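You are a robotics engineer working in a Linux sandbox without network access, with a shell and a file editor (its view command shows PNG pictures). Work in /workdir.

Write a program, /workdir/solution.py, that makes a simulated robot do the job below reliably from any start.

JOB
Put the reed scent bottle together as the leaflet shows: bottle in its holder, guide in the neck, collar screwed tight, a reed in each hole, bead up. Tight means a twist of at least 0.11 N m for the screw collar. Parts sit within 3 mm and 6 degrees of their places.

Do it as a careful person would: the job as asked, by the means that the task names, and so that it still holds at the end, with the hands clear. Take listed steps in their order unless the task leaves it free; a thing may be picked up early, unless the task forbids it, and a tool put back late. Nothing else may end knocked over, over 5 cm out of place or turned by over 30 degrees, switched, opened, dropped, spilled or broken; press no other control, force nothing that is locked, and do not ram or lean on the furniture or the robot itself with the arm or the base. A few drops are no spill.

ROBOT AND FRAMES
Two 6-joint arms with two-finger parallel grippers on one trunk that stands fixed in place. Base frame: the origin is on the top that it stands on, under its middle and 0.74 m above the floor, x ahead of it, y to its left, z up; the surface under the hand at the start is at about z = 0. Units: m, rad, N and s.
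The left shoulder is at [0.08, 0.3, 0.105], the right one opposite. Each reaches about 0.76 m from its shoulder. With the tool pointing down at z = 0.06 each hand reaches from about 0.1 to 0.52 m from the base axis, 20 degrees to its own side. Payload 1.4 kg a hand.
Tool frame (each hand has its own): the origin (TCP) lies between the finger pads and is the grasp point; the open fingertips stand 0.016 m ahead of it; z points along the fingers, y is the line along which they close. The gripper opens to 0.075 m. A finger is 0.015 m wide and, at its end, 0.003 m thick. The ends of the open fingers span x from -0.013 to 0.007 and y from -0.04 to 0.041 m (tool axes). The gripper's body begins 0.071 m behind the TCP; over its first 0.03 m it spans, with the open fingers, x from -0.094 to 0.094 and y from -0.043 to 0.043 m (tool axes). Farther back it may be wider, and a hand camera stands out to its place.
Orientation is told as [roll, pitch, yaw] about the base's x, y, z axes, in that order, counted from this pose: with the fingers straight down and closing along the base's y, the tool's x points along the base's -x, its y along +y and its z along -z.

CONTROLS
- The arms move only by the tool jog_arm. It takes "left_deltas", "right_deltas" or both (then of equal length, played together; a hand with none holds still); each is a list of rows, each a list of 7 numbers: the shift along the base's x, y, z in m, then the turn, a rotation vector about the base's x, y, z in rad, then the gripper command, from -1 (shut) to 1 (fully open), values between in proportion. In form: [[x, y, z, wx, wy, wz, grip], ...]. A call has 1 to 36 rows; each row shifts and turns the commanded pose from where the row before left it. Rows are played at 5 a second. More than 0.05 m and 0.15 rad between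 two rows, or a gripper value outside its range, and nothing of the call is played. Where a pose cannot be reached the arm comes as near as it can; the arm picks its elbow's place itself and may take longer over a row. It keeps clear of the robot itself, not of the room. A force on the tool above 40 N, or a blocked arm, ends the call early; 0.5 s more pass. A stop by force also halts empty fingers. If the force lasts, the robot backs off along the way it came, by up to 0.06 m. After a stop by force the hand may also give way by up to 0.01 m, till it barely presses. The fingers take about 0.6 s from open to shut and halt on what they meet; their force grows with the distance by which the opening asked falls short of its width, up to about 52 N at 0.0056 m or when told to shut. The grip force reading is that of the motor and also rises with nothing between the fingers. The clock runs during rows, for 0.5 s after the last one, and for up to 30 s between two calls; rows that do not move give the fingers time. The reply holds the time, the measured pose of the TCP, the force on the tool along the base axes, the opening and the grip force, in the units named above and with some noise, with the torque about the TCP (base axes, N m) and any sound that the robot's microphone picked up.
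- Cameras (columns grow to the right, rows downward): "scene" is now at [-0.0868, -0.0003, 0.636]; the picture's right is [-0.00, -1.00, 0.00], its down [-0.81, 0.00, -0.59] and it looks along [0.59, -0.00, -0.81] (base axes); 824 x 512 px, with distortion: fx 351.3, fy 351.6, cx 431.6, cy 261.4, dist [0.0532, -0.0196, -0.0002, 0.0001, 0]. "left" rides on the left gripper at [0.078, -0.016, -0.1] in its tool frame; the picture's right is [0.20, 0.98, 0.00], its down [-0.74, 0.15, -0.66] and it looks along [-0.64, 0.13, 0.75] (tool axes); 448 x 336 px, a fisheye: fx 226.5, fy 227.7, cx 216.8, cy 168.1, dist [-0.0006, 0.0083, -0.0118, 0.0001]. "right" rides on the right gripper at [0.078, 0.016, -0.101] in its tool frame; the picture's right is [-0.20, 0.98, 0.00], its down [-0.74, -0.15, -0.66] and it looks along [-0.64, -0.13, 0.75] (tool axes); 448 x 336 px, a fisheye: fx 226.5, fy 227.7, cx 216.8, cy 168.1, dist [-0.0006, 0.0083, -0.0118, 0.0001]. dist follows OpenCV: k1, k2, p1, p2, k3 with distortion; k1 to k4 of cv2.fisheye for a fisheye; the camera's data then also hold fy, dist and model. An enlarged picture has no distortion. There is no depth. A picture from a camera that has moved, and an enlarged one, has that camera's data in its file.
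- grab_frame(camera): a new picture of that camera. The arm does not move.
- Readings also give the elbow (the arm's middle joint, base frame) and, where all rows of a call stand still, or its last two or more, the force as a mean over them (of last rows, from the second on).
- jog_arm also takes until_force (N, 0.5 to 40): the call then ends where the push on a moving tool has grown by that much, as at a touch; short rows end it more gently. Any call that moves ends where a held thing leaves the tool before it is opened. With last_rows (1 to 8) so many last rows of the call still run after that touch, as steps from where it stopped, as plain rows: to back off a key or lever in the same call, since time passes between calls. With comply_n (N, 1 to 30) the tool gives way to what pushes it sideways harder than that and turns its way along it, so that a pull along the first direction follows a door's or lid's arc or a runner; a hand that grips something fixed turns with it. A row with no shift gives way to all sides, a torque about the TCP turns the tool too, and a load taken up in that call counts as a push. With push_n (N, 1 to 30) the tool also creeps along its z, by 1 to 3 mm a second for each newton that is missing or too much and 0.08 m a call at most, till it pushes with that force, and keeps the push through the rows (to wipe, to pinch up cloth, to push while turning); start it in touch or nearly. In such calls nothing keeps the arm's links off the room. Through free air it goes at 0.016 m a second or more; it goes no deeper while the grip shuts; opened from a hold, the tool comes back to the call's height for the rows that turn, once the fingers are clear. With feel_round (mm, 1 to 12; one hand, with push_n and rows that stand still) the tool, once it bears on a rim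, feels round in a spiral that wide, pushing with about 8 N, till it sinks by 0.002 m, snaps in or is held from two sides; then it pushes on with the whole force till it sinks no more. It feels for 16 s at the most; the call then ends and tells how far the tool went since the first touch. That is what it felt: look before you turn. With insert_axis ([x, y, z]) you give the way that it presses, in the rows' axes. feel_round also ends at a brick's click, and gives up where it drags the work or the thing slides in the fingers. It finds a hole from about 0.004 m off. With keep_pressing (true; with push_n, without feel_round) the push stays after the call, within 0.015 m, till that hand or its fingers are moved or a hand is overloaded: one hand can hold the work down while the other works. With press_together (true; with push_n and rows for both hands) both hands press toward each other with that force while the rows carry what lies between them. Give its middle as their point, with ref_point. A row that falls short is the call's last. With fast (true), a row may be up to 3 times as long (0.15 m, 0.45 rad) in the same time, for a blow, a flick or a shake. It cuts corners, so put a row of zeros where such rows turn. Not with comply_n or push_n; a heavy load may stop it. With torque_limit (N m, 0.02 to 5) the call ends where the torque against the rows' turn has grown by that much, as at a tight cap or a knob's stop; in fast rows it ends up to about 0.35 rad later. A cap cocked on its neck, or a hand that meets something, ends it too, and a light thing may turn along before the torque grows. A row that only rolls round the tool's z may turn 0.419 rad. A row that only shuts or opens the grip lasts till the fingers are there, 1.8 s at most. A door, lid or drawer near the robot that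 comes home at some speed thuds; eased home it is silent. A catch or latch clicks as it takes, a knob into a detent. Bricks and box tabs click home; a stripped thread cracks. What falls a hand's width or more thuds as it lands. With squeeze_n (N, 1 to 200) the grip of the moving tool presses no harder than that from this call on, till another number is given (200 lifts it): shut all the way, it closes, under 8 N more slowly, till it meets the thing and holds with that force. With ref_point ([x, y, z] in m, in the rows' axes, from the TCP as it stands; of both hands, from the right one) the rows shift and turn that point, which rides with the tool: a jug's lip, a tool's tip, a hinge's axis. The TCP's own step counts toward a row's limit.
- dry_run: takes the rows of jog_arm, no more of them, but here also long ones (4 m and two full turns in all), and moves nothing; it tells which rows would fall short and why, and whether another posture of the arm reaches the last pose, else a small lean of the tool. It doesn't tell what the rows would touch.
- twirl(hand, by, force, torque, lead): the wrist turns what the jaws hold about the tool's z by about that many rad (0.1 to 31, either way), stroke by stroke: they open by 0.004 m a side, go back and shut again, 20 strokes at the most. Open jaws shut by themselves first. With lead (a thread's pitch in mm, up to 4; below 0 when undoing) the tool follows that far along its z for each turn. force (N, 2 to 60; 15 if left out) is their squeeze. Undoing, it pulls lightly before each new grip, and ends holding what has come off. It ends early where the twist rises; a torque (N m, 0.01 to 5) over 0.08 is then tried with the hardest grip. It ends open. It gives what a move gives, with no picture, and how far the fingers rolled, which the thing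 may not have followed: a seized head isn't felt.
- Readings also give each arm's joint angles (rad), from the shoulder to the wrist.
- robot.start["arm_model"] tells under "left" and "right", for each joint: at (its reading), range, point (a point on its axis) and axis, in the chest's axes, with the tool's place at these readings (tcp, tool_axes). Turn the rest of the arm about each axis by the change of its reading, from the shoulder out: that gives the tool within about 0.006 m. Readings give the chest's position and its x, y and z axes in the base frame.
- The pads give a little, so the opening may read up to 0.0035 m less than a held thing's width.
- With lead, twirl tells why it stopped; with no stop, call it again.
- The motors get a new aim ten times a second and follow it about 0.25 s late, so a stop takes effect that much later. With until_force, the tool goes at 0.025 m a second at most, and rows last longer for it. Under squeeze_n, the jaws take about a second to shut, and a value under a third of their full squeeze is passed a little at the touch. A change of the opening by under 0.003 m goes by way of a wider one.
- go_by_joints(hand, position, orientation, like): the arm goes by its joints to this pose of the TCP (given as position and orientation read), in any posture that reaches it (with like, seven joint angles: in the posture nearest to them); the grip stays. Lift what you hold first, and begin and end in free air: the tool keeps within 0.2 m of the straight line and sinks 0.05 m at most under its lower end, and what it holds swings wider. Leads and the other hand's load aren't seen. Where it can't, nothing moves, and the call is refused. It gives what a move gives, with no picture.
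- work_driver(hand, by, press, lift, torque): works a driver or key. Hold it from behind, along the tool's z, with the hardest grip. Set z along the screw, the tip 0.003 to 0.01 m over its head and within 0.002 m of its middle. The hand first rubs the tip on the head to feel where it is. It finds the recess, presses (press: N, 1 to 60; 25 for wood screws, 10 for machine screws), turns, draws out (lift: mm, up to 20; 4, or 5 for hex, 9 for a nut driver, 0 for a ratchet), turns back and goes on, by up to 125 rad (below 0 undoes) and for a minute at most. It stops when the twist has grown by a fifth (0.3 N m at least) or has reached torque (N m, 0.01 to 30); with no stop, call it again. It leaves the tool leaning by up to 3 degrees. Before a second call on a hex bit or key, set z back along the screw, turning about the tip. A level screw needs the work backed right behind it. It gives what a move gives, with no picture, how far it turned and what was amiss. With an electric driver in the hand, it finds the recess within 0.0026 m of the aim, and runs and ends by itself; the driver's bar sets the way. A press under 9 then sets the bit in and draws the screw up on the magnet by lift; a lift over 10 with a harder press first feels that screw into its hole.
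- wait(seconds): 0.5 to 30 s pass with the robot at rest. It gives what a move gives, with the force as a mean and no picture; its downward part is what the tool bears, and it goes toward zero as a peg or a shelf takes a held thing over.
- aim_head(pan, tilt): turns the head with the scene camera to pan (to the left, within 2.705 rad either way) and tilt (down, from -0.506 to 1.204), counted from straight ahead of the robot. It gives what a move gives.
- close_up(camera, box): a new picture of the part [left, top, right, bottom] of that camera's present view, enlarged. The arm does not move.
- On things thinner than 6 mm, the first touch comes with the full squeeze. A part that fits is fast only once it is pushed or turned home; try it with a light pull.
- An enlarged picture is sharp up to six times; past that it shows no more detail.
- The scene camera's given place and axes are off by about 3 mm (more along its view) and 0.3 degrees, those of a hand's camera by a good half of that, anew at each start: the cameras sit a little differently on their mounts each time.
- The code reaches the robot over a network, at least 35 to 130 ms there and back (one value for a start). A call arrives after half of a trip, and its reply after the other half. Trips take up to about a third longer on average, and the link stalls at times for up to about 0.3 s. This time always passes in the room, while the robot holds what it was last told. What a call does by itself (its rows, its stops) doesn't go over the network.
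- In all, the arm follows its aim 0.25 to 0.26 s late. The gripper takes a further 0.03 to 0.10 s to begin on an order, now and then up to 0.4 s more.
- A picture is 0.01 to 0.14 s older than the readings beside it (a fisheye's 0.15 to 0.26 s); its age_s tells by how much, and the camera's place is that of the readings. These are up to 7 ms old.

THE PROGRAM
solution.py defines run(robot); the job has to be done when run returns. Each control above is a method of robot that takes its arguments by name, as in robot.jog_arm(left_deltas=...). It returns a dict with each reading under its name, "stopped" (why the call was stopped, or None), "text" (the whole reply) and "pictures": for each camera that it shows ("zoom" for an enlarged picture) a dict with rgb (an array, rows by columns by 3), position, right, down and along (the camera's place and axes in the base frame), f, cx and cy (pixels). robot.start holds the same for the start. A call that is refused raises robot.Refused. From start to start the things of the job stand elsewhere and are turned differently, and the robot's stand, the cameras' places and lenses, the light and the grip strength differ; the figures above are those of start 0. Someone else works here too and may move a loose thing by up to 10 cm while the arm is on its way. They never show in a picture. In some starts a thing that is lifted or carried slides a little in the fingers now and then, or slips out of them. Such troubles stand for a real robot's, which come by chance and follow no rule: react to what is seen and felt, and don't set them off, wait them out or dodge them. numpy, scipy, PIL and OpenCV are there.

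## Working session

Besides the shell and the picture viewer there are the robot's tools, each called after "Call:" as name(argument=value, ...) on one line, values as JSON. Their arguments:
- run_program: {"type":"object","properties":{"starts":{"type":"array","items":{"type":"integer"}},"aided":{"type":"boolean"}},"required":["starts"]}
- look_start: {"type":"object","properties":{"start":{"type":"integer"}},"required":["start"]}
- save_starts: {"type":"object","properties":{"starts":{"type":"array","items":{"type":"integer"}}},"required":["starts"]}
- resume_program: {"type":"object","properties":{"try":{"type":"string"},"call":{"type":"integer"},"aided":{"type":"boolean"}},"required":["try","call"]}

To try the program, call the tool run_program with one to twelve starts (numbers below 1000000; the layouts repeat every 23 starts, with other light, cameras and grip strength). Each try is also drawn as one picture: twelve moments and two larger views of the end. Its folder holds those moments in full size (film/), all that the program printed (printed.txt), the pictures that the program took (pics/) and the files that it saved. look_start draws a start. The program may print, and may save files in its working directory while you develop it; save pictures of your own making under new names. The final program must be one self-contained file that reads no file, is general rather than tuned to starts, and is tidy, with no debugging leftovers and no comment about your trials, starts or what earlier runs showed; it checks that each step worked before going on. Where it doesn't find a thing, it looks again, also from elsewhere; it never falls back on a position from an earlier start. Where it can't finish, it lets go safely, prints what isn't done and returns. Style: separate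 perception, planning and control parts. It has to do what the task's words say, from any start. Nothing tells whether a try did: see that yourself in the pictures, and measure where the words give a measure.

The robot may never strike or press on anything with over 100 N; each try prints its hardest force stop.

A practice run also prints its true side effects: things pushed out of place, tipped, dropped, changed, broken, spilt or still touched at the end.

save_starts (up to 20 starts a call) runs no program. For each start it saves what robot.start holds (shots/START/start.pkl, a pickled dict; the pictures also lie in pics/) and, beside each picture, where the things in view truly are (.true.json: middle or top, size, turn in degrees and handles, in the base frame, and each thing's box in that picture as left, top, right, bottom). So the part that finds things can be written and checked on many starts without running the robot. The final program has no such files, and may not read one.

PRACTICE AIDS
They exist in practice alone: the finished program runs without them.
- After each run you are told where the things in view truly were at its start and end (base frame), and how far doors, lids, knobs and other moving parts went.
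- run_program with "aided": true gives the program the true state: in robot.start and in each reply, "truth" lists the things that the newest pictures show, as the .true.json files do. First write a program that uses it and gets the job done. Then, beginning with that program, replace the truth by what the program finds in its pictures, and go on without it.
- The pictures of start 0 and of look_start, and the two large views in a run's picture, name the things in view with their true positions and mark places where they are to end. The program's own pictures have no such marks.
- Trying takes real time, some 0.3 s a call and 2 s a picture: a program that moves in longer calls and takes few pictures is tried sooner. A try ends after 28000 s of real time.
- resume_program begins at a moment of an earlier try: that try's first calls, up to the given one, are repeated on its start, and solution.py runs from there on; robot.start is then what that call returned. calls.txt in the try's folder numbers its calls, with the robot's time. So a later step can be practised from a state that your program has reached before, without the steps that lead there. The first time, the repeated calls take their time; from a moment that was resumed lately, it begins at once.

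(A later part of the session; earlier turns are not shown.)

Call:
run_program(starts=[1,3,4,8,9,10,14,16,20,22], aided=true)

```text
start 1: the program ran to its end; ended at 640 s after 316 calls; force stops 0; side effects: none; picture: runs/021_start1/film.png
truly, at the start (base frame, m): diffuser bottle middle [0.231, 0.047, 0.044], turned -166.0 degrees; reed guide middle [0.144, -0.116, 0.011], turned 161.0 degrees; diffuser reed middle [0.213, -0.319, 0.089], turned -55.0 degrees; diffuser reed middle [0.233, -0.347, 0.089], turned -55.0 degrees; diffuser reed middle [0.252, -0.375, 0.089], turned -55.0 degrees; diffuser reed middle [0.272, -0.403, 0.089], turned -55.0 degrees; diffuser reed middle [0.291, -0.431, 0.089], turned -55.0 degrees; screw collar middle [0.24, 0.18, 0.01], turned 15.0 degrees; reed rack middle [0.253, -0.373, 0.022], turned -55.0 degrees; leaflet middle [0.516, -0.096, 0.133], turned -81.0 degrees
truly, at the end (base frame, m): diffuser bottle middle [0.3, -0.18, 0.056], turned 88.0 degrees; reed guide middle [0.3, -0.18, 0.102], turned 116.0 degrees; diffuser reed middle [0.292, -0.188, 0.099], turned -8.0 degrees; diffuser reed middle [0.291, -0.176, 0.099], turned 15.0 degrees; diffuser reed middle [0.302, -0.17, 0.099], turned 13.0 degrees; diffuser reed middle [0.31, -0.179, 0.099], turned -4.0 degrees; diffuser reed middle [0.304, -0.189, 0.099], turned 9.0 degrees; screw collar middle [0.3, -0.18, 0.098], turned -30.0 degrees; reed rack middle [0.253, -0.373, 0.022], turned -55.0 degrees; bottle holder middle [0.3, -0.18, 0.016], turned -91.0 degrees
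Trouble: the guide is not where it was.
Trouble: the guide is not where it was.

start 3: the program ran to its end; ended at 300 s after 156 calls; force stops 0; side effects: none; picture: runs/021_start3/film.png
truly, at the start (base frame, m): diffuser bottle middle [0.126, -0.015, 0.044], turned 75.0 degrees; reed guide middle [0.081, -0.085, 0.011], turned -20.0 degrees; diffuser reed middle [0.168, -0.278, 0.089], turned -38.0 degrees; diffuser reed middle [0.184, -0.307, 0.089], turned -61.0 degrees; diffuser reed middle [0.201, -0.335, 0.089], turned -61.0 degrees; diffuser reed middle [0.217, -0.366, 0.089], turned -61.0 degrees; diffuser reed middle [0.235, -0.396, 0.089], turned -60.0 degrees; screw collar middle [0.196, 0.129, 0.01], turned 146.0 degrees; reed rack middle [0.201, -0.335, 0.022], turned -61.0 degrees; bottle holder middle [0.25, -0.13, 0.016], turned -90.0 degrees; leaflet middle [0.452, -0.06, 0.133], turned -82.0 degrees
truly, at the end (base frame, m): diffuser bottle middle [0.275, 0.016, 0.025], turned 20.0 degrees; reed guide middle [0.081, -0.085, 0.011], turned -20.0 degrees; diffuser reed middle [0.168, -0.278, 0.089], turned -38.0 degrees; diffuser reed middle [0.184, -0.307, 0.089], turned -61.0 degrees; diffuser reed middle [0.201, -0.335, 0.089], turned -61.0 degrees; diffuser reed middle [0.217, -0.366, 0.089], turned -61.0 degrees; diffuser reed middle [0.235, -0.396, 0.089], turned -60.0 degrees; screw collar middle [0.196, 0.129, 0.01], turned 146.0 degrees; reed rack middle [0.201, -0.335, 0.022], turned -61.0 degrees
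Trouble: the right camera does not show the bottle where it was.
Trouble: the right arm stopped: stopped in row 10 (right hand): the held thing left the tool; the commanded pose is now the measured one.
Trouble: the bottle is not to be seen.
Trouble: the bottle is not to be seen.
Trouble: the bottle is not to be seen.
Traceback (most recent call last):
  File "solution.py", line 2194, in run
    try: MAIN(robot)
         ~~~~^^^^^^^
  File "solution.py", line 2096, in MAIN
    for part in PARTS: job.persist(job.fit_part,part)
                       ~~~~~~~~~~~^^^^^^^^^^^^^^^^^^^
  File "solution.py", line 2069, in persist
    raise Trouble(f'{TRIES} tries did not do')
<run_path>.Trouble: 5 tries did not do

start 4: the program ran to its end; ended at 362 s after 181 calls; force stops 0; side effects: none; picture: runs/021_start4/film.png
truly, at the start (base frame, m): diffuser bottle middle [0.216, -0.052, 0.044], turned -5.0 degrees; reed guide middle [0.267, -0.377, 0.011], turned 161.0 degrees; diffuser reed middle [0.377, -0.32, 0.089], turned -96.0 degrees; diffuser reed middle [0.373, -0.354, 0.089], turned -96.0 degrees; diffuser reed middle [0.37, -0.388, 0.089], turned -96.0 degrees; diffuser reed middle [0.366, -0.422, 0.089], turned -96.0 degrees; diffuser reed middle [0.363, -0.456, 0.089], turned -96.0 degrees; screw collar middle [0.377, -0.082, 0.01], turned 131.0 degrees; reed rack middle [0.371, -0.388, 0.022], turned -96.0 degrees; bottle holder middle [0.25, -0.23, 0.016], turned -90.0 degrees
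truly, at the end (base frame, m): diffuser bottle middle [0.25, -0.23, 0.056], turned -91.0 degrees; reed guide middle [0.251, -0.23, 0.102], turned -155.0 degrees; diffuser reed middle [0.377, -0.32, 0.089], turned -96.0 degrees; diffuser reed middle [0.258, -0.238, 0.098], turned -63.0 degrees; diffuser reed middle [0.37, -0.388, 0.089], turned -96.0 degrees; diffuser reed middle [0.366, -0.422, 0.089], turned -96.0 degrees; diffuser reed middle [0.363, -0.456, 0.089], turned -96.0 degrees; screw collar middle [0.25, -0.23, 0.098], turned 115.0 degrees; reed rack middle [0.371, -0.388, 0.022], turned -96.0 degrees; leaflet middle [0.536, -0.286, 0.133], turned -90.0 degrees; bottle holder middle [0.25, -0.23, 0.016], turned -90.0 degrees
Traceback (most recent call last):
  File "solution.py", line 2194, in run
    try: MAIN(robot)
         ~~~~^^^^^^^
  File "solution.py", line 2100, in MAIN
    while len(job.placed)<5: job.persist(job.place_reed)
                             ~~~~~~~~~~~^^^^^^^^^^^^^^^^
  File "solution.py", line 2066, in persist
    return step(*arguments)
  File "solution.py", line 2014, in place_reed
    self.insert_reed(holding[0] if holding else self.take_reed())
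                                                ~~~~~~~~~~~~~~^^
  File "solution.py", line 2167, in g
    _log(name, *[getattr(getattr(x, 'shape', None), 'name', getattr(x, 'side', '')) for x in a]); return f(self, *a, **k)
                                                                                                         ~^^^^^^^^^^^^^^^
  File "solution.py", line 1872, in take_reed
    fit = fit_stem([hand.close_up(reed.hull, 0.02)], reed, IN_RACK, self.others(reed))
  File "solution.py", line 2199, in fit_stem
    fit = _fit_stem(views, reed, prior, others, tip_shows)
  File "solution.py", line 754, in fit_stem
    offsets, free, found = stem_line(view, points, across, rows @ covariance @ rows.T, reeds)
                           ~~~~~~~~~^^^^^^^^^^^^^^^^^^^^^^^^^^^^^^^^^^^^^^^^^^^^^^^^^^^^^^^^^
  File "solution.py", line 703, in stem_line
    brightness, usable = stem_samples(view, points[:, None] + offsets[:, None] * across[:, None], reeds)
                         ~~~~~~~~~~~~^^^^^^^^^^^^^^^^^^^^^^^^^^^^^^^^^^^^^^^^^^^^^^^^^^^^^^^^^^^^^^^^^^^
  File "solution.py", line 690, in stem_samples
    cv2.polylines(spoilt, [np.int32(view.project(ends).round())], False, 1, int(width) + 1)
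    ~~~~~~~~~~~~~^^^^^^^^^^^^^^^^^^^^^^^^^^^^^^^^^^^^^^^^^^^^^^^^^^^^^^^^^^^^^^^^^^^^^^^^^^
cv2.error: OpenCV(4.12.0) /io/opencv/modules/imgproc/src/drawing.cpp:2057: error: (-215:Assertion failed) pts && npts && ncontours >= 0 && 0 <= thickness && thickness <= MAX_THICKNESS && 0 <= shift && shift <= XY_SHIFT in function 'polylines'

start 8: the program ran to its end; ended at 834 s after 422 calls; force stops 0; side effects: reed is still touched; picture: runs/021_start8/film.png
truly, at the start (base frame, m): diffuser bottle middle [0.201, -0.2, 0.044], turned -12.0 degrees; reed guide middle [0.283, 0.093, 0.011], turned -124.0 degrees; diffuser reed middle [0.382, -0.236, 0.089], turned -87.0 degrees; diffuser reed middle [0.384, -0.273, 0.089], turned -82.0 degrees; diffuser reed middle [0.388, -0.307, 0.089], turned -82.0 degrees; diffuser reed middle [0.393, -0.34, 0.089], turned -82.0 degrees; diffuser reed middle [0.397, -0.373, 0.089], turned -82.0 degrees; screw collar middle [0.39, 0.111, 0.01], turned 149.0 degrees; reed rack middle [0.391, -0.306, 0.022], turned -82.0 degrees; bottle holder middle [0.35, -0.13, 0.016], turned -90.0 degrees
truly, at the end (base frame, m): diffuser bottle middle [0.35, -0.13, 0.056], turned -1.0 degrees; reed guide middle [0.351, -0.13, 0.102], turned -143.0 degrees; diffuser reed middle [0.34, -0.13, 0.099], turned -69.0 degrees; diffuser reed middle [0.359, -0.136, 0.099], turned -56.0 degrees; diffuser reed middle [0.347, -0.14, 0.099], turned -49.0 degrees; diffuser reed middle [0.36, -0.123, 0.184], turned 16.0 degrees; diffuser reed middle [0.397, -0.373, 0.089], turned -82.0 degrees; screw collar middle [0.35, -0.13, 0.098], turned 126.0 degrees; bottle holder middle [0.35, -0.13, 0.016], turned -90.0 degrees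; leaflet middle [0.573, -0.252, 0.133], turned -95.0 degrees; reed rack middle [0.391, -0.306, 0.022], turned -82.0 degrees
Trouble: the right camera does not show the guide where it was.
Trouble: the guide is not where it was.
Trouble: the reed missed its hole.
Trouble: the reed missed its hole.
Trouble: the reed missed its hole.
Trouble: the reed missed its hole.
Trouble: the reed missed its hole.
Trouble: the reed missed its hole.
Traceback (most recent call last):
  File "solution.py", line 2194, in run
    try: MAIN(robot)
         ~~~~^^^^^^^
  File "solution.py", line 2100, in MAIN
    while len(job.placed)<5: job.persist(job.place_reed)
                             ~~~~~~~~~~~^^^^^^^^^^^^^^^^
  File "solution.py", line 2069, in persist
    raise Trouble(f'{TRIES} tries did not do')
<run_path>.Trouble: 5 tries did not do

start 9: the program ran to its end; ended at 809 s after 412 calls; force stops 0; side effects: none; picture: runs/021_start9/film.png
truly, at the start (base frame, m): diffuser bottle middle [0.211, 0.35, 0.044], turned 8.0 degrees; reed guide middle [0.168, -0.023, 0.011], turned -3.0 degrees; diffuser reed middle [0.321, -0.067, 0.089], turned -119.0 degrees; diffuser reed middle [0.304, -0.097, 0.089], turned -119.0 degrees; diffuser reed middle [0.288, -0.126, 0.089], turned -119.0 degrees; diffuser reed middle [0.271, -0.156, 0.089], turned -119.0 degrees; diffuser reed middle [0.254, -0.186, 0.089], turned -119.0 degrees; screw collar middle [0.171, 0.164, 0.01], turned 146.0 degrees; reed rack middle [0.289, -0.127, 0.022], turned -119.0 degrees; bottle holder middle [0.3, 0.07, 0.016], turned -90.0 degrees; leaflet middle [0.504, 0.009, 0.133], turned -92.0 degrees
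truly, at the end (base frame, m): diffuser bottle middle [0.3, 0.07, 0.056], turned 178.0 degrees; reed guide middle [0.3, 0.07, 0.102], turned 26.0 degrees; diffuser reed middle [0.293, 0.078, 0.099], turned -104.0 degrees; diffuser reed middle [0.29, 0.066, 0.099], turned -116.0 degrees; diffuser reed middle [0.306, 0.079, 0.099], turned -114.0 degrees; diffuser reed middle [0.301, 0.06, 0.099], turned -126.0 degrees; diffuser reed middle [0.311, 0.068, 0.099], turned -122.0 degrees; screw collar middle [0.3, 0.07, 0.098], turned 135.0 degrees
Trouble: the bottle did not go home.
Trouble: the reed missed its hole.
Trouble: the reed missed its hole.
Trouble: the reed missed its hole.

start 10: the program ran to its end; ended at 521 s after 261 calls; force stops 0; side effects: none; picture: runs/021_start10/film.png
truly, at the start (base frame, m): diffuser bottle middle [0.23, 0.114, 0.044], turned 131.0 degrees; reed guide middle [0.363, -0.123, 0.011], turned 19.0 degrees; diffuser reed middle [0.215, -0.381, 0.089], turned -102.0 degrees; diffuser reed middle [0.207, -0.414, 0.089], turned -102.0 degrees; diffuser reed middle [0.2, -0.447, 0.089], turned -102.0 degrees; diffuser reed middle [0.193, -0.48, 0.089], turned -102.0 degrees; diffuser reed middle [0.186, -0.514, 0.089], turned -102.0 degrees; screw collar middle [0.199, -0.119, 0.01], turned -21.0 degrees; bottle holder middle [0.3, -0.23, 0.016], turned -90.0 degrees; leaflet middle [0.556, -0.347, 0.133], turned -89.0 degrees; reed rack middle [0.202, -0.447, 0.022], turned -102.0 degrees
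truly, at the end (base frame, m): diffuser bottle middle [0.3, -0.23, 0.056], turned 88.0 degrees; reed guide middle [0.3, -0.229, 0.102], turned 5.0 degrees; diffuser reed middle [0.309, -0.234, 0.099], turned -56.0 degrees; diffuser reed middle [0.297, -0.239, 0.099], turned -19.0 degrees; diffuser reed middle [0.203, -0.447, 0.089], turned -102.0 degrees; diffuser reed middle [0.192, -0.48, 0.089], turned -102.0 degrees; diffuser reed middle [0.188, -0.514, 0.089], turned -102.0 degrees; screw collar middle [0.3, -0.23, 0.098], turned -60.0 degrees; reed rack middle [0.202, -0.447, 0.022], turned -102.0 degrees; bottle holder middle [0.3, -0.23, 0.016], turned -90.0 degrees; leaflet middle [0.556, -0.347, 0.133], turned -89.0 degrees
Trouble: the guide is not where it was.
Trouble: the reed is not where it was.
Trouble: no hand can bring a reed.
Trouble: no hand can bring a reed.
Trouble: no hand can bring a reed.
Trouble: no hand can bring a reed.
Trouble: no hand can bring a reed.
Traceback (most recent call last):
  File "solution.py", line 2194, in run
    try: MAIN(robot)
         ~~~~^^^^^^^
  File "solution.py", line 2100, in MAIN
    while len(job.placed)<5: job.persist(job.place_reed)
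                             ~~~~~~~~~~~^^^^^^^^^^^^^^^^
  File "solution.py", line 2069, in persist
    raise Trouble(f'{TRIES} tries did not do')
<run_path>.Trouble: 5 tries did not do

start 14: the program ran to its end; ended at 651 s after 320 calls; force stops 0; side effects: none; picture: runs/021_start14/film.png
truly, at the start (base frame, m): diffuser bottle middle [0.126, -0.086, 0.044], turned -180.0 degrees; reed guide middle [0.411, -0.175, 0.011], turned 114.0 degrees; diffuser reed middle [0.281, -0.293, 0.089], turned -83.0 degrees; diffuser reed middle [0.286, -0.327, 0.089], turned -87.0 degrees; diffuser reed middle [0.288, -0.359, 0.089], turned -83.0 degrees; diffuser reed middle [0.293, -0.393, 0.089], turned -83.0 degrees; diffuser reed middle [0.297, -0.427, 0.089], turned -83.0 degrees; screw collar middle [0.111, 0.016, 0.01], turned 152.0 degrees; reed rack middle [0.29, -0.359, 0.022], turned -83.0 degrees; leaflet middle [0.561, -0.081, 0.133], turned -90.0 degrees; bottle holder middle [0.3, -0.13, 0.016], turned -90.0 degrees
truly, at the end (base frame, m): diffuser bottle middle [0.3, -0.13, 0.056], turned 88.0 degrees; reed guide middle [0.301, -0.13, 0.102], turned 128.0 degrees; diffuser reed middle [0.307, -0.138, 0.099], turned -48.0 degrees; diffuser reed middle [0.295, -0.139, 0.099], turned -42.0 degrees; diffuser reed middle [0.311, -0.127, 0.099], turned 11.0 degrees; diffuser reed middle [0.29, -0.127, 0.099], turned 19.0 degrees; diffuser reed middle [0.3, -0.12, 0.099], turned -18.0 degrees; screw collar middle [0.3, -0.13, 0.098], turned 103.0 degrees; reed rack middle [0.29, -0.359, 0.022], turned -83.0 degrees
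Trouble: the guide is not where it was.

start 16: the program ran to its end; ended at 826 s after 430 calls; force stops 0; side effects: none; picture: runs/021_start16/film.png
truly, at the start (base frame, m): diffuser bottle middle [0.371, 0.391, 0.044], turned -129.0 degrees; reed guide middle [0.224, 0.052, 0.011], turned -53.0 degrees; diffuser reed middle [0.232, -0.048, 0.089], turned -61.0 degrees; diffuser reed middle [0.249, -0.077, 0.089], turned -61.0 degrees; diffuser reed middle [0.265, -0.107, 0.089], turned -61.0 degrees; diffuser reed middle [0.282, -0.137, 0.089], turned -61.0 degrees; diffuser reed middle [0.299, -0.166, 0.089], turned -61.0 degrees; screw collar middle [0.211, 0.393, 0.01], turned 25.0 degrees; bottle holder middle [0.35, 0.12, 0.016], turned -90.0 degrees; leaflet middle [0.593, 0.199, 0.133], turned -77.0 degrees; reed rack middle [0.266, -0.106, 0.022], turned -61.0 degrees
truly, at the end (base frame, m): diffuser bottle middle [0.35, 0.12, 0.056], turned 179.0 degrees; reed guide middle [0.35, 0.12, 0.102], turned -31.0 degrees; diffuser reed middle [0.341, 0.126, 0.098], turned -66.0 degrees; diffuser reed middle [0.342, 0.114, 0.099], turned -98.0 degrees; diffuser reed middle [0.353, 0.13, 0.099], turned -47.0 degrees; diffuser reed middle [0.354, 0.111, 0.098], turned -24.0 degrees; diffuser reed middle [0.361, 0.121, 0.099], turned -34.0 degrees; screw collar middle [0.35, 0.12, 0.098], turned -61.0 degrees
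Trouble: the reed missed its hole.
Trouble: the reed missed its hole.
Trouble: the reed missed its hole.
Trouble: the reed missed its hole.

start 20: the program ran to its end; ended at 604 s after 293 calls; force stops 0; side effects: none; picture: runs/021_start20/film.png
truly, at the start (base frame, m): diffuser bottle middle [0.417, -0.134, 0.044], turned 128.0 degrees; reed guide middle [0.185, -0.32, 0.011], turned -98.0 degrees; diffuser reed middle [0.348, -0.246, 0.089], turned -82.0 degrees; diffuser reed middle [0.353, -0.28, 0.089], turned -82.0 degrees; diffuser reed middle [0.357, -0.314, 0.089], turned -82.0 degrees; diffuser reed middle [0.362, -0.348, 0.089], turned -82.0 degrees; diffuser reed middle [0.367, -0.381, 0.089], turned -82.0 degrees; screw collar middle [0.195, -0.027, 0.01], turned 169.0 degrees; reed rack middle [0.359, -0.313, 0.022], turned -82.0 degrees; bottle holder middle [0.3, -0.13, 0.016], turned -90.0 degrees; leaflet middle [0.575, -0.057, 0.133], turned -90.0 degrees
truly, at the end (base frame, m): diffuser bottle middle [0.3, -0.13, 0.056], turned 88.0 degrees; reed guide middle [0.3, -0.129, 0.102], turned -9.0 degrees; diffuser reed middle [0.307, -0.137, 0.099], turned -67.0 degrees; diffuser reed middle [0.295, -0.138, 0.099], turned -50.0 degrees; diffuser reed middle [0.309, -0.124, 0.099], turned -42.0 degrees; diffuser reed middle [0.362, -0.347, 0.089], turned -82.0 degrees; diffuser reed middle [0.367, -0.381, 0.089], turned -82.0 degrees; screw collar middle [0.3, -0.13, 0.098], turned 134.0 degrees; reed rack middle [0.359, -0.313, 0.022], turned -82.0 degrees; bottle holder middle [0.3, -0.13, 0.016], turned -90.0 degrees; leaflet middle [0.575, -0.057, 0.133], turned -90.0 degrees
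Trouble: the reed is not where it was.
Trouble: the reed is not where it was.
Trouble: the reed is not where it was.
Trouble: the reed is not where it was.
Trouble: the reed is not where it was.
Traceback (most recent call last):
  File "solution.py", line 2194, in run
    try: MAIN(robot)
         ~~~~^^^^^^^
  File "solution.py", line 2100, in MAIN
    while len(job.placed)<5: job.persist(job.place_reed)
                             ~~~~~~~~~~~^^^^^^^^^^^^^^^^
  File "solution.py", line 2069, in persist
    raise Trouble(f'{TRIES} tries did not do')
<run_path>.Trouble: 5 tries did not do

start 22: the program ran to its end; ended at 707 s after 365 calls; force stops 0; side effects: none; picture: runs/021_start22/film.png
truly, at the start (base frame, m): diffuser bottle middle [0.205, 0.079, 0.044], turned -61.0 degrees; reed guide middle [0.276, 0.353, 0.011], turned 68.0 degrees; diffuser reed middle [0.326, 0.017, 0.089], turned -88.0 degrees; diffuser reed middle [0.327, -0.017, 0.089], turned -88.0 degrees; diffuser reed middle [0.328, -0.051, 0.089], turned -88.0 degrees; diffuser reed middle [0.329, -0.085, 0.089], turned -88.0 degrees; diffuser reed middle [0.33, -0.119, 0.089], turned -88.0 degrees; screw collar middle [0.383, 0.236, 0.01], turned -156.0 degrees; bottle holder middle [0.35, 0.12, 0.016], turned -90.0 degrees; reed rack middle [0.33, -0.05, 0.022], turned -88.0 degrees; leaflet middle [0.585, 0.042, 0.133], turned -87.0 degrees
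truly, at the end (base frame, m): diffuser bottle middle [0.35, 0.12, 0.056], turned -2.0 degrees; reed guide middle [0.35, 0.12, 0.102], turned 10.0 degrees; diffuser reed middle [0.345, 0.129, 0.099], turned -109.0 degrees; diffuser reed middle [0.34, 0.119, 0.099], turned -100.0 degrees; diffuser reed middle [0.358, 0.128, 0.099], turned -113.0 degrees; diffuser reed middle [0.349, 0.11, 0.098], turned -106.0 degrees; diffuser reed middle [0.36, 0.116, 0.099], turned -114.0 degrees; screw collar middle [0.35, 0.12, 0.098], turned -179.0 degrees
Trouble: the reed is not where it was.
Trouble: the reed missed its hole.
```

```bash
cd /workdir; tail -qn1 runs/021*/log.txt | cut -c1-80; echo; grep -B14 -A3 "left the tool" runs/021_start3/log.txt | cut -c1-190 | head -40; grep -E "^(4[0-9]|5[0-2]) " runs/021_start3/moves.txt | sed 's/bias.*F/F/' | cut -c1-150; echo; for s in 8 9 16 22; do echo == $s; grep -h -E "in hole" runs/021_start$s/log.txt | cut -c1-60 | tr '\n' ' '; done
```

```text
[316 640s] end; wall 1359 s, of it in calls 1233 s
[261 504s] end; wall 1210 s, of it in calls 1079 s
[320 650s] end; wall 1353 s, of it in calls 1210 s
[430 826s] end; wall 1771 s, of it in calls 1590 s
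[293 604s] end; wall 1248 s, of it in calls 1107 s
[365 707s] end; wall 1576 s, of it in calls 1430 s
[156 300s] end; wall 670 s, of it in calls 532 s
[181 362s] end; wall 777 s, of it in calls 693 s
[422 834s] end; wall 1930 s, of it in calls 1738 s
[412 808s] end; wall 1685 s, of it in calls 1506 s

[35 59s]   fit 026_guide_fit_any_yaw q 0.98 n 253 [ -0.7  -0.1  -0.1   0.3  -0.5 -27.5] sd [0.1 0.  0.3 1.8 1.8 3.6]
[36 59s]   fit 027_collar_fit_any_yaw q 0.96 n 160 [  0.1   0.6   0.2   0.5  -1.7 -36.3] sd [ 0.1  0.1  0.3  1.8  1.8 58. ]
[39 59s]   fit 028_bottle_fit_any_yaw q 0.71 n 77 [ -0.7   0.1  -0.    0.8  -0.2 -53.8] sd [0.2 0.  0.3 1.4 1.6 3.3]
[39 59s]   fit 029_bottle_fit_any_yaw q 0.71 n 77 [-0.7  0.1 -0.1  0.8 -0.2 76.8] sd [0.2 0.  0.3 1.4 1.6 3.3]
[39 59s] bottle right 0.0 1.217279340362892 6.282779222090576 None
[39 59s] calibrate right
[39 59s] pick right bottle  
[42 80s]   fit 030_bottle_register q 0.82 n 89 [  3.    3.2   2.   10.8  11.6 -14. ] sd [0.1 0.1 0.2 2.5 2.3 3.9]
[44 83s]   fit 031_bottle_register q 0.75 n 86 [ 0.2 -0.3 -0.1 -1.2  0.9  2.9] sd [0.1 0.1 0.2 2.6 2.2 4.1]
[47 88s]   line_up 2 calls [ 0.3 -0.6 -0.9 -5.6  1.5 -2.3] -> [-0.5  0.2  0.2 -1.1 -1.1 -0.3]
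[48 90s]   grip width 49.7 force 42.9
[50 93s]   fit 032_bottle_measure_load q 0.84 n 68 [ 0.9 -0.2  0.   1.2  4.1  0.2] sd [0.1 0.1 0.2 2.8 2.5 5.1]
[50 93s]   fit 033_bottle_measure_load q 0.86 n 70 [ 0.9 -0.1  0.   0.6  4.4 -0.3] sd [0.1 0.1 0.2 3.3 2.6 5.3]
[50 93s] put right bottle 
[51 96s] jog_arm STOPPED stopped in row 10 (right hand): the held thing left the tool; the commanded pose is now the measured one []
[51 96s] Trouble: the right arm stopped: stopped in row 10 (right hand): the held thing left the tool; the commanded pose is now the measured one.
[51 96s]    truth bottle [0.275, 0.016, 0.025] 20.0 90; guide [0.081, -0.085, 0.011] -20.0 0; reed [0.168, -0.278, 0.089] -38.0 2; reed [0.184, -0.307, 0.089] -61.0 1; reed [0.201, -0.335, 0
[51 96s] recover
[53 98s] park right
41 right 0 24 want [1921.1  603.8  148.8   40.4   35.4  129. ] miss [ -0.1  -0.2   4.7  -5.1 -12.3   3.7] F [0.3, 1.0, 0.1]
43 right 0 6 want [ -10.6   24.4  134.4 -162.4   -3.5    0.3] miss [-2.3  3.3  4.2 -0.7 -0.7  2. ] F [0.2, -0.6, 0.2]
45 right 0 4 want [ -2.6  17.8  66.1 -76.1  -1.4   5.3] miss [-1.3  4.7 -1.6  2.5 -1.2 -1. ] F [0.2, -2.4, -1.4]
46 right 0 2 want [ 0.   3.3  0.   0.  -3.1  0. ] miss [ 0.2  2.8  0.5 -0.9 -2.  -0.2] F [-0.8, -2.3, -0.6]
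47 right 0 2 want [0.  3.2 0.  0.  0.  2.3] miss [ 3.1 -0.9  0.5 -0.6 -1.5  1.2] F [-0.2, 0.0, -0.1]
49 right 0 7 want [  -0.2  -24.2 -147.8  172.     0.     0.2] miss [  1.2 -18.7 -10.2   8.    1.7   0.8] F [0.1, 0.8, -2.7]

== 8
[216 462s]   in hole [0.1 0.1 8.8] lean 0.029 [242 508s]   in hole [-0.2  0.6  9.8] lean 0.035 [270 556s]   in hole [-2.3 -2.2 10.6] lean 0.032 [293 598s]   in hole [-1.  -0.4  9.6] lean 0.030 [319 649s]   in hole [-0.2  2.   9.8] lean 0.031 [341 692s]   in hole [ 0.5  1.7 10. ] lean 0.024 [364 736s]   in hole [0.3 1.7 8.7] lean 0.025 [394 787s]   in hole [ 0.5  1.7 10. ] lean 0.023 [422 834s]   in hole [1.1 2.  8.7] lean 0.022 == 9
[225 470s]   in hole [-1.  -0.7  0.4] lean 0.009 [248 510s]   in hole [-0.4 -0.   6.1] lean 0.020 [274 558s]   in hole [ 0.2 -0.   3.6] lean 0.029 [297 599s]   in hole [-0.   0.7  4.9] lean 0.020 [327 650s]   in hole [-0.5 -0.5  3.4] lean 0.021 [349 689s]   in hole [-0.2 -0.5  6.7] lean 0.036 [378 740s]   in hole [0.3 0.2 9.9] lean 0.021 [404 784s]   in hole [-1.   0.   4.5] lean 0.015 == 16
[183 389s]   in hole [-0.7  0.4 -2.7] lean 0.009 [207 430s]   in hole [-1.   0.2  1.2] lean 0.012 [243 485s]   in hole [-0.9 -0.1  7.6] lean 0.018 [269 535s]   in hole [-0.6 -0.8  7.4] lean 0.033 [304 596s]   in hole [1.5 0.6 4.8] lean 0.030 [343 663s]   in hole [ 0.1 -0.6 10.9] lean 0.015 [377 722s]   in hole [-3.1 -0.5  8.2] lean 0.021 [400 762s]   in hole [-2.8 -1.1  1.9] lean 0.019 [422 802s]   in hole [0.3 0.7 4.7] lean 0.015 == 22
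[203 400s]   in hole [-0.3  0.2  6.2] lean 0.015 [242 481s]   in hole [-0.4 -0.   6.8] lean 0.017 [270 533s]   in hole [-0.1 -0.1  2.1] lean 0.024 [293 570s]   in hole [ 0.2  0.  12. ] lean 0.024 [327 627s]   in hole [-0.9 -0.8  4.8] lean 0.023 [357 681s]   in hole [ 0.7 -1.   6.2] lean 0.023 
```

View /workdir/runs/021_start3/film.png

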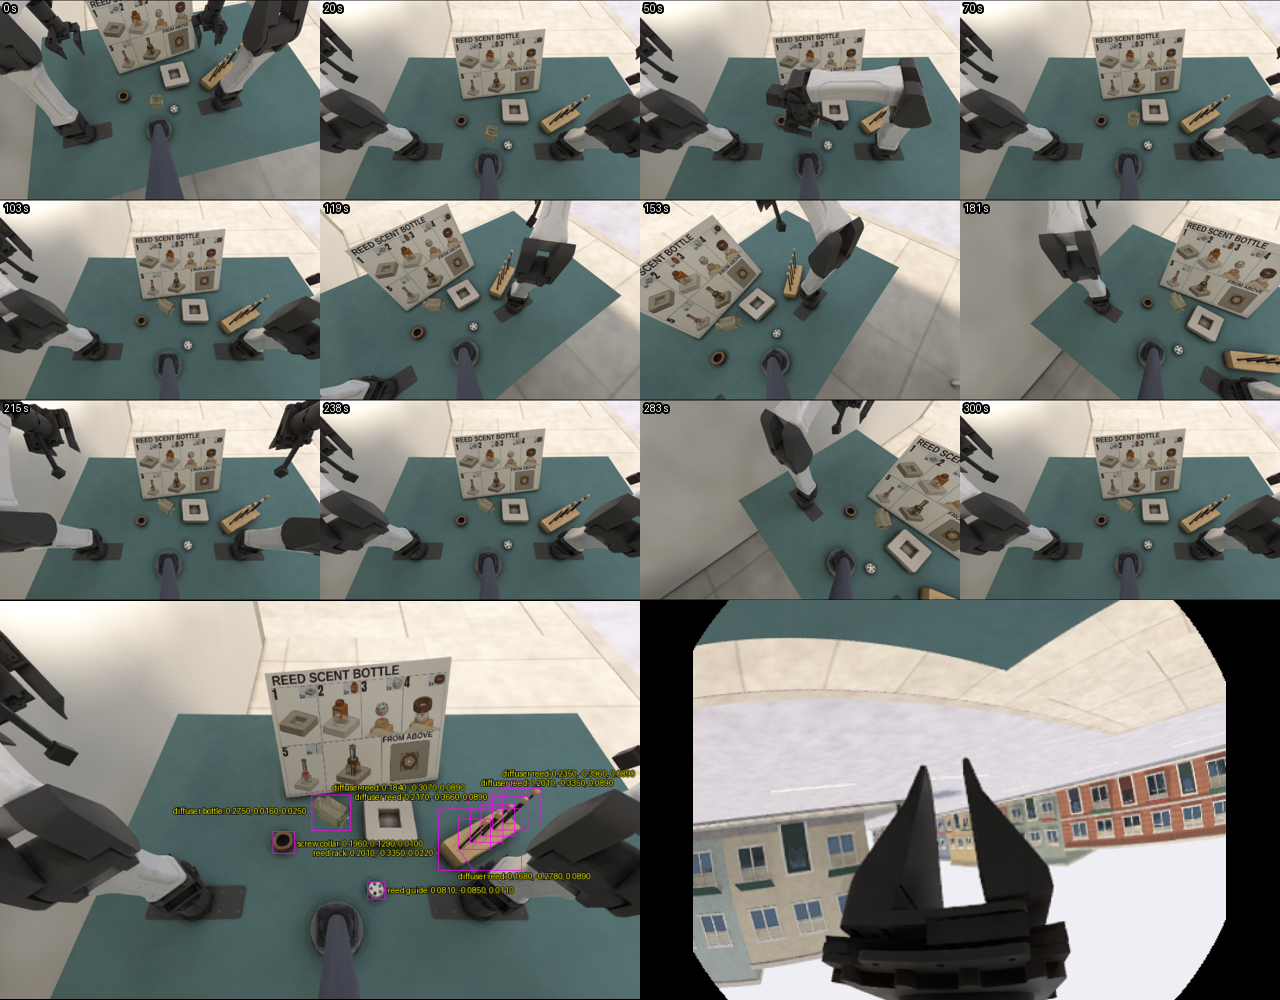

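```bash
cd /workdir; wc -l src/*; cat src/a_geometry.py
```

```text
   234 src/a_geometry.py
   541 src/b_perception.py
   296 src/c_planning.py
   217 src/d_control.py
   798 src/e_job.py
  2086 total
"""Puts a reed scent bottle together: bottle, guide, collar, then five reeds.

The arms' readings are a few millimetres and degrees off, so every part is
measured in pictures against a model of its shape, and each picture of a hand
camera also corrects the model of that arm.

Parts of this file: geometry and shapes, perception, planning, control, the job.
Lengths are in metres and angles in radians; poses are 4 x 4 matrices.
"""
import heapq
import itertools
from dataclasses import dataclass, field

import cv2
import numpy as np
from scipy.spatial.distance import cdist
from scipy.spatial.transform import Rotation

# =============================================================================
# Geometry and shapes
# =============================================================================

X, Y, Z = np.eye(3)
DOWN = np.diag([-1.0, 1.0, -1.0])


class Trouble(Exception):
    """A step did not work out; the job may try it again."""


def rot(vector):
    return cv2.Rodrigues(np.asarray(vector, float).reshape(3))[0]


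def rotvec(rotation):
    return Rotation.from_matrix(rotation).as_rotvec()


def pose(position=(0, 0, 0), rotation=np.eye(3)):
    matrix = np.eye(4)
    matrix[:3, :3], matrix[:3, 3] = rotation, position
    return matrix


def upright(position, yaw=0.0):
    return pose(position, rot(yaw * Z))


def inv(matrix):
    return pose(-matrix[:3, :3].T @ matrix[:3, 3], matrix[:3, :3].T)


def apply(matrix, points):
    return np.asarray(points) @ matrix[:3, :3].T + matrix[:3, 3]


def shifted(matrix, shift):
    return pose(shift) @ matrix


def twisted(matrix, twist, centre):
    """The pose turned about a point by twist[3:] and shifted by twist[:3]."""
    turn = rot(twist[3:])
    return pose(centre + twist[:3] - turn @ centre, turn) @ matrix


def twist_between(start, end, centre):
    step = end @ inv(start)
    return np.r_[apply(step, centre) - centre, rotvec(step[:3, :3])]


def unit(vectors):
    return vectors / (np.linalg.norm(vectors, axis=-1, keepdims=True) + 1e-12)


def wrap(angle, period=2 * np.pi):
    return (angle + period / 2) % period - period / 2


def heading(angle):
    return np.array([np.cos(angle), np.sin(angle), 0.0])


def azimuth(vector):
    return np.arctan2(vector[1], vector[0])


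def lean_of(matrix):
    return np.arccos(np.clip(matrix[2, 2], -1, 1))


def spread(across, up, lean, yaw):
    """Covariance of a twist, from its standard deviations."""
    return np.diag(np.square([across, across, up, lean, lean, yaw]))


@dataclass(frozen=True)
class Prism:
    """A rounded rectangle swept along z; a cylinder where it has no straight sides."""
    radius: float
    bottom: float
    top: float
    half_x: float = 0.0
    half_y: float = 0.0

    def distance(self, points):
        x = np.abs(points[..., 0]) - self.half_x
        y = np.abs(points[..., 1]) - self.half_y
        side = np.hypot(np.maximum(x, 0), np.maximum(y, 0)) - self.radius
        ends = np.maximum(self.bottom - points[..., 2], points[..., 2] - self.top)
        return np.hypot(np.maximum(side, 0), np.maximum(ends, 0)) + np.minimum(np.maximum(side, ends), 0)


# How the inside of an edge differs from its outside, as weights on a view's
# channels: brightness, warmth, yellowness and the faint tint of the glass.
BRIGHTER = (1.0, 0, 0, 0)
DARKER = (-1.0, 0, 0, 0)
WARMER = (0, 2.0, 0, 0)
COOLER = (0, -2.0, 0, 0)
WOODEN = (0, 1.0, 1.0, 0)
PALE = (0.5, 1.0, 0, 0)
TINTED = (0, 0, 0, 2.0)


@dataclass(frozen=True)
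class Ring:
    """A level edge; side tells which part of it shows: 'all', 'near' or 'far'."""
    radius: float
    z: float
    contrast: tuple
    side: str = 'all'
    half_x: float = 0.0
    half_y: float = 0.0
    centre: tuple = (0.0, 0.0)
    sunken: bool = False


@dataclass(frozen=True)
class Shape:
    """A thing's body, the contrast of each prism's outline and its other edges."""
    name: str
    prisms: tuple
    outlines: tuple
    rings: tuple = ()
    period: float = 0.0         # turn after which it looks the same; 0 for a round thing
    colour: tuple = (0, 0, 0)   # brightness, warmth and yellowness over the table's

    @property
    def height(self):
        return max(prism.top for prism in self.prisms)

    @property
    def reach(self):
        return max(np.hypot(p.half_x, p.half_y) + p.radius for p in self.prisms)

    def distance(self, points):
        return np.min([prism.distance(points) for prism in self.prisms], axis=0)


@dataclass
class Thing:
    shape: Shape
    pose: np.ndarray = field(repr=False)

    @property
    def position(self):
        return self.pose[:3, 3]

    @property
    def middle(self):
        return apply(self.pose, self.shape.height / 2 * Z)

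    @property
    def yaw(self):
        return azimuth(self.pose[:3, 0])

    @property
    def hull(self):
        return apply(self.pose, hull_points(self.shape))

    def distance(self, points):
        return self.shape.distance(apply(inv(self.pose), points))

    def moved(self, step):
        return Thing(self.shape, step @ self.pose)


def hull_points(shape):
    """Points round a shape's surface."""
    ways = np.array([heading(angle) for angle in np.arange(8) * np.pi / 4])
    return np.vstack([np.sign(ways.round(6)) * [p.half_x, p.half_y, 0] + p.radius * ways + z * Z for p in shape.prisms
                      for z in np.linspace(p.bottom, p.top, 2 + int((p.top - p.bottom) / 0.03))])


REED_COUNT = 5
REED_PITCH = 0.034          # between the holes of the rack
REED_LENGTH = 0.161
BEAD_MIDDLE = 0.1533        # above the reed's tip
RACK_FLOOR = 0.008
SOCKET_FLOOR = 0.012
BOTTLE_FLOOR = 0.006
GUIDE_FLANGE = (0.0095, 0.012)
HOLES = np.array([0.01045 * heading(k * 2 * np.pi / REED_COUNT) + 0.022 * Z for k in range(REED_COUNT)])
LEAFLET_LEAN = 0.52

HOLDER = Shape(
    'holder', (Prism(0.008, 0.0026, 0.032, 0.052, 0.052),), (PALE,),
    (Ring(0.008, 0.032, BRIGHTER, 'near', 0.052, 0.052),
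     Ring(0.003, 0.0302, DARKER, 'all', 0.0226, 0.0226, sunken=True)),
    np.pi / 2, (0.56, 0.31, 0.05))
BOTTLE = Shape(
    'bottle', (Prism(0.005, 0.0006, 0.0678, 0.020, 0.020), Prism(0.004, 0.0678, 0.071, 0.0175, 0.0175),
               Prism(0.0187, 0.071, 0.085), Prism(0.0177, 0.085, 0.088)), (TINTED, None, TINTED, TINTED),
    (), np.pi / 2, (0.08, 0.29, 0.24))
GUIDE = Shape(
    'guide', (Prism(0.0126, 0, 0.002), Prism(0.0146, 0.002, GUIDE_FLANGE[0]), Prism(0.0185, *GUIDE_FLANGE),
              Prism(0.0155, GUIDE_FLANGE[1], 0.022)), (None, None, PALE, None),
    (Ring(0.0155, 0.022, BRIGHTER),)
    + tuple(Ring(0.00427, 0.022, DARKER, centre=tuple(hole[:2])) for hole in HOLES)
    + tuple(Ring(0.0026, 0.0204, DARKER, 'far', centre=tuple(hole[:2]), sunken=True) for hole in HOLES),
    2 * np.pi / REED_COUNT, (0.55, 0.28, 0.02))
COLLAR = Shape(
    'collar', (Prism(0.02445, 0.001, 0.0174), Prism(0.0229, 0.0174, 0.019)), (WARMER, WARMER),
    (Ring(0.02445, 0.0174, BRIGHTER, 'near'), Ring(0.0162, 0.019, DARKER, 'far'), Ring(0.0162, 0.019, COOLER, 'near')),
    0.0, (-0.25, 0.52, 0.22))
RACK = Shape(
    'rack', (Prism(0.005, 0, 0.044, 0.085, 0.025),), (WOODEN,),
    (Ring(0.005, 0.044, BRIGHTER, 'near', 0.085, 0.025),), np.pi, (0.25, 0.44, 0.30))
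REED = Shape(
    'reed', (Prism(0.0022, 0, 0.1456), Prism(0.003, 0.1456, 0.148), Prism(0.0055, 0.148, 0.1585),
             Prism(0.003, 0.1585, REED_LENGTH)), (DARKER, None, WOODEN, WOODEN), (), 0.0, (0.3, 0.44, 0.30))
LEAFLET = Shape('leaflet', (Prism(0.002, 0, 0.303, 0.0, 0.208),), (WARMER,), (), 2 * np.pi, (0.5, 0.31, 0.07))
```

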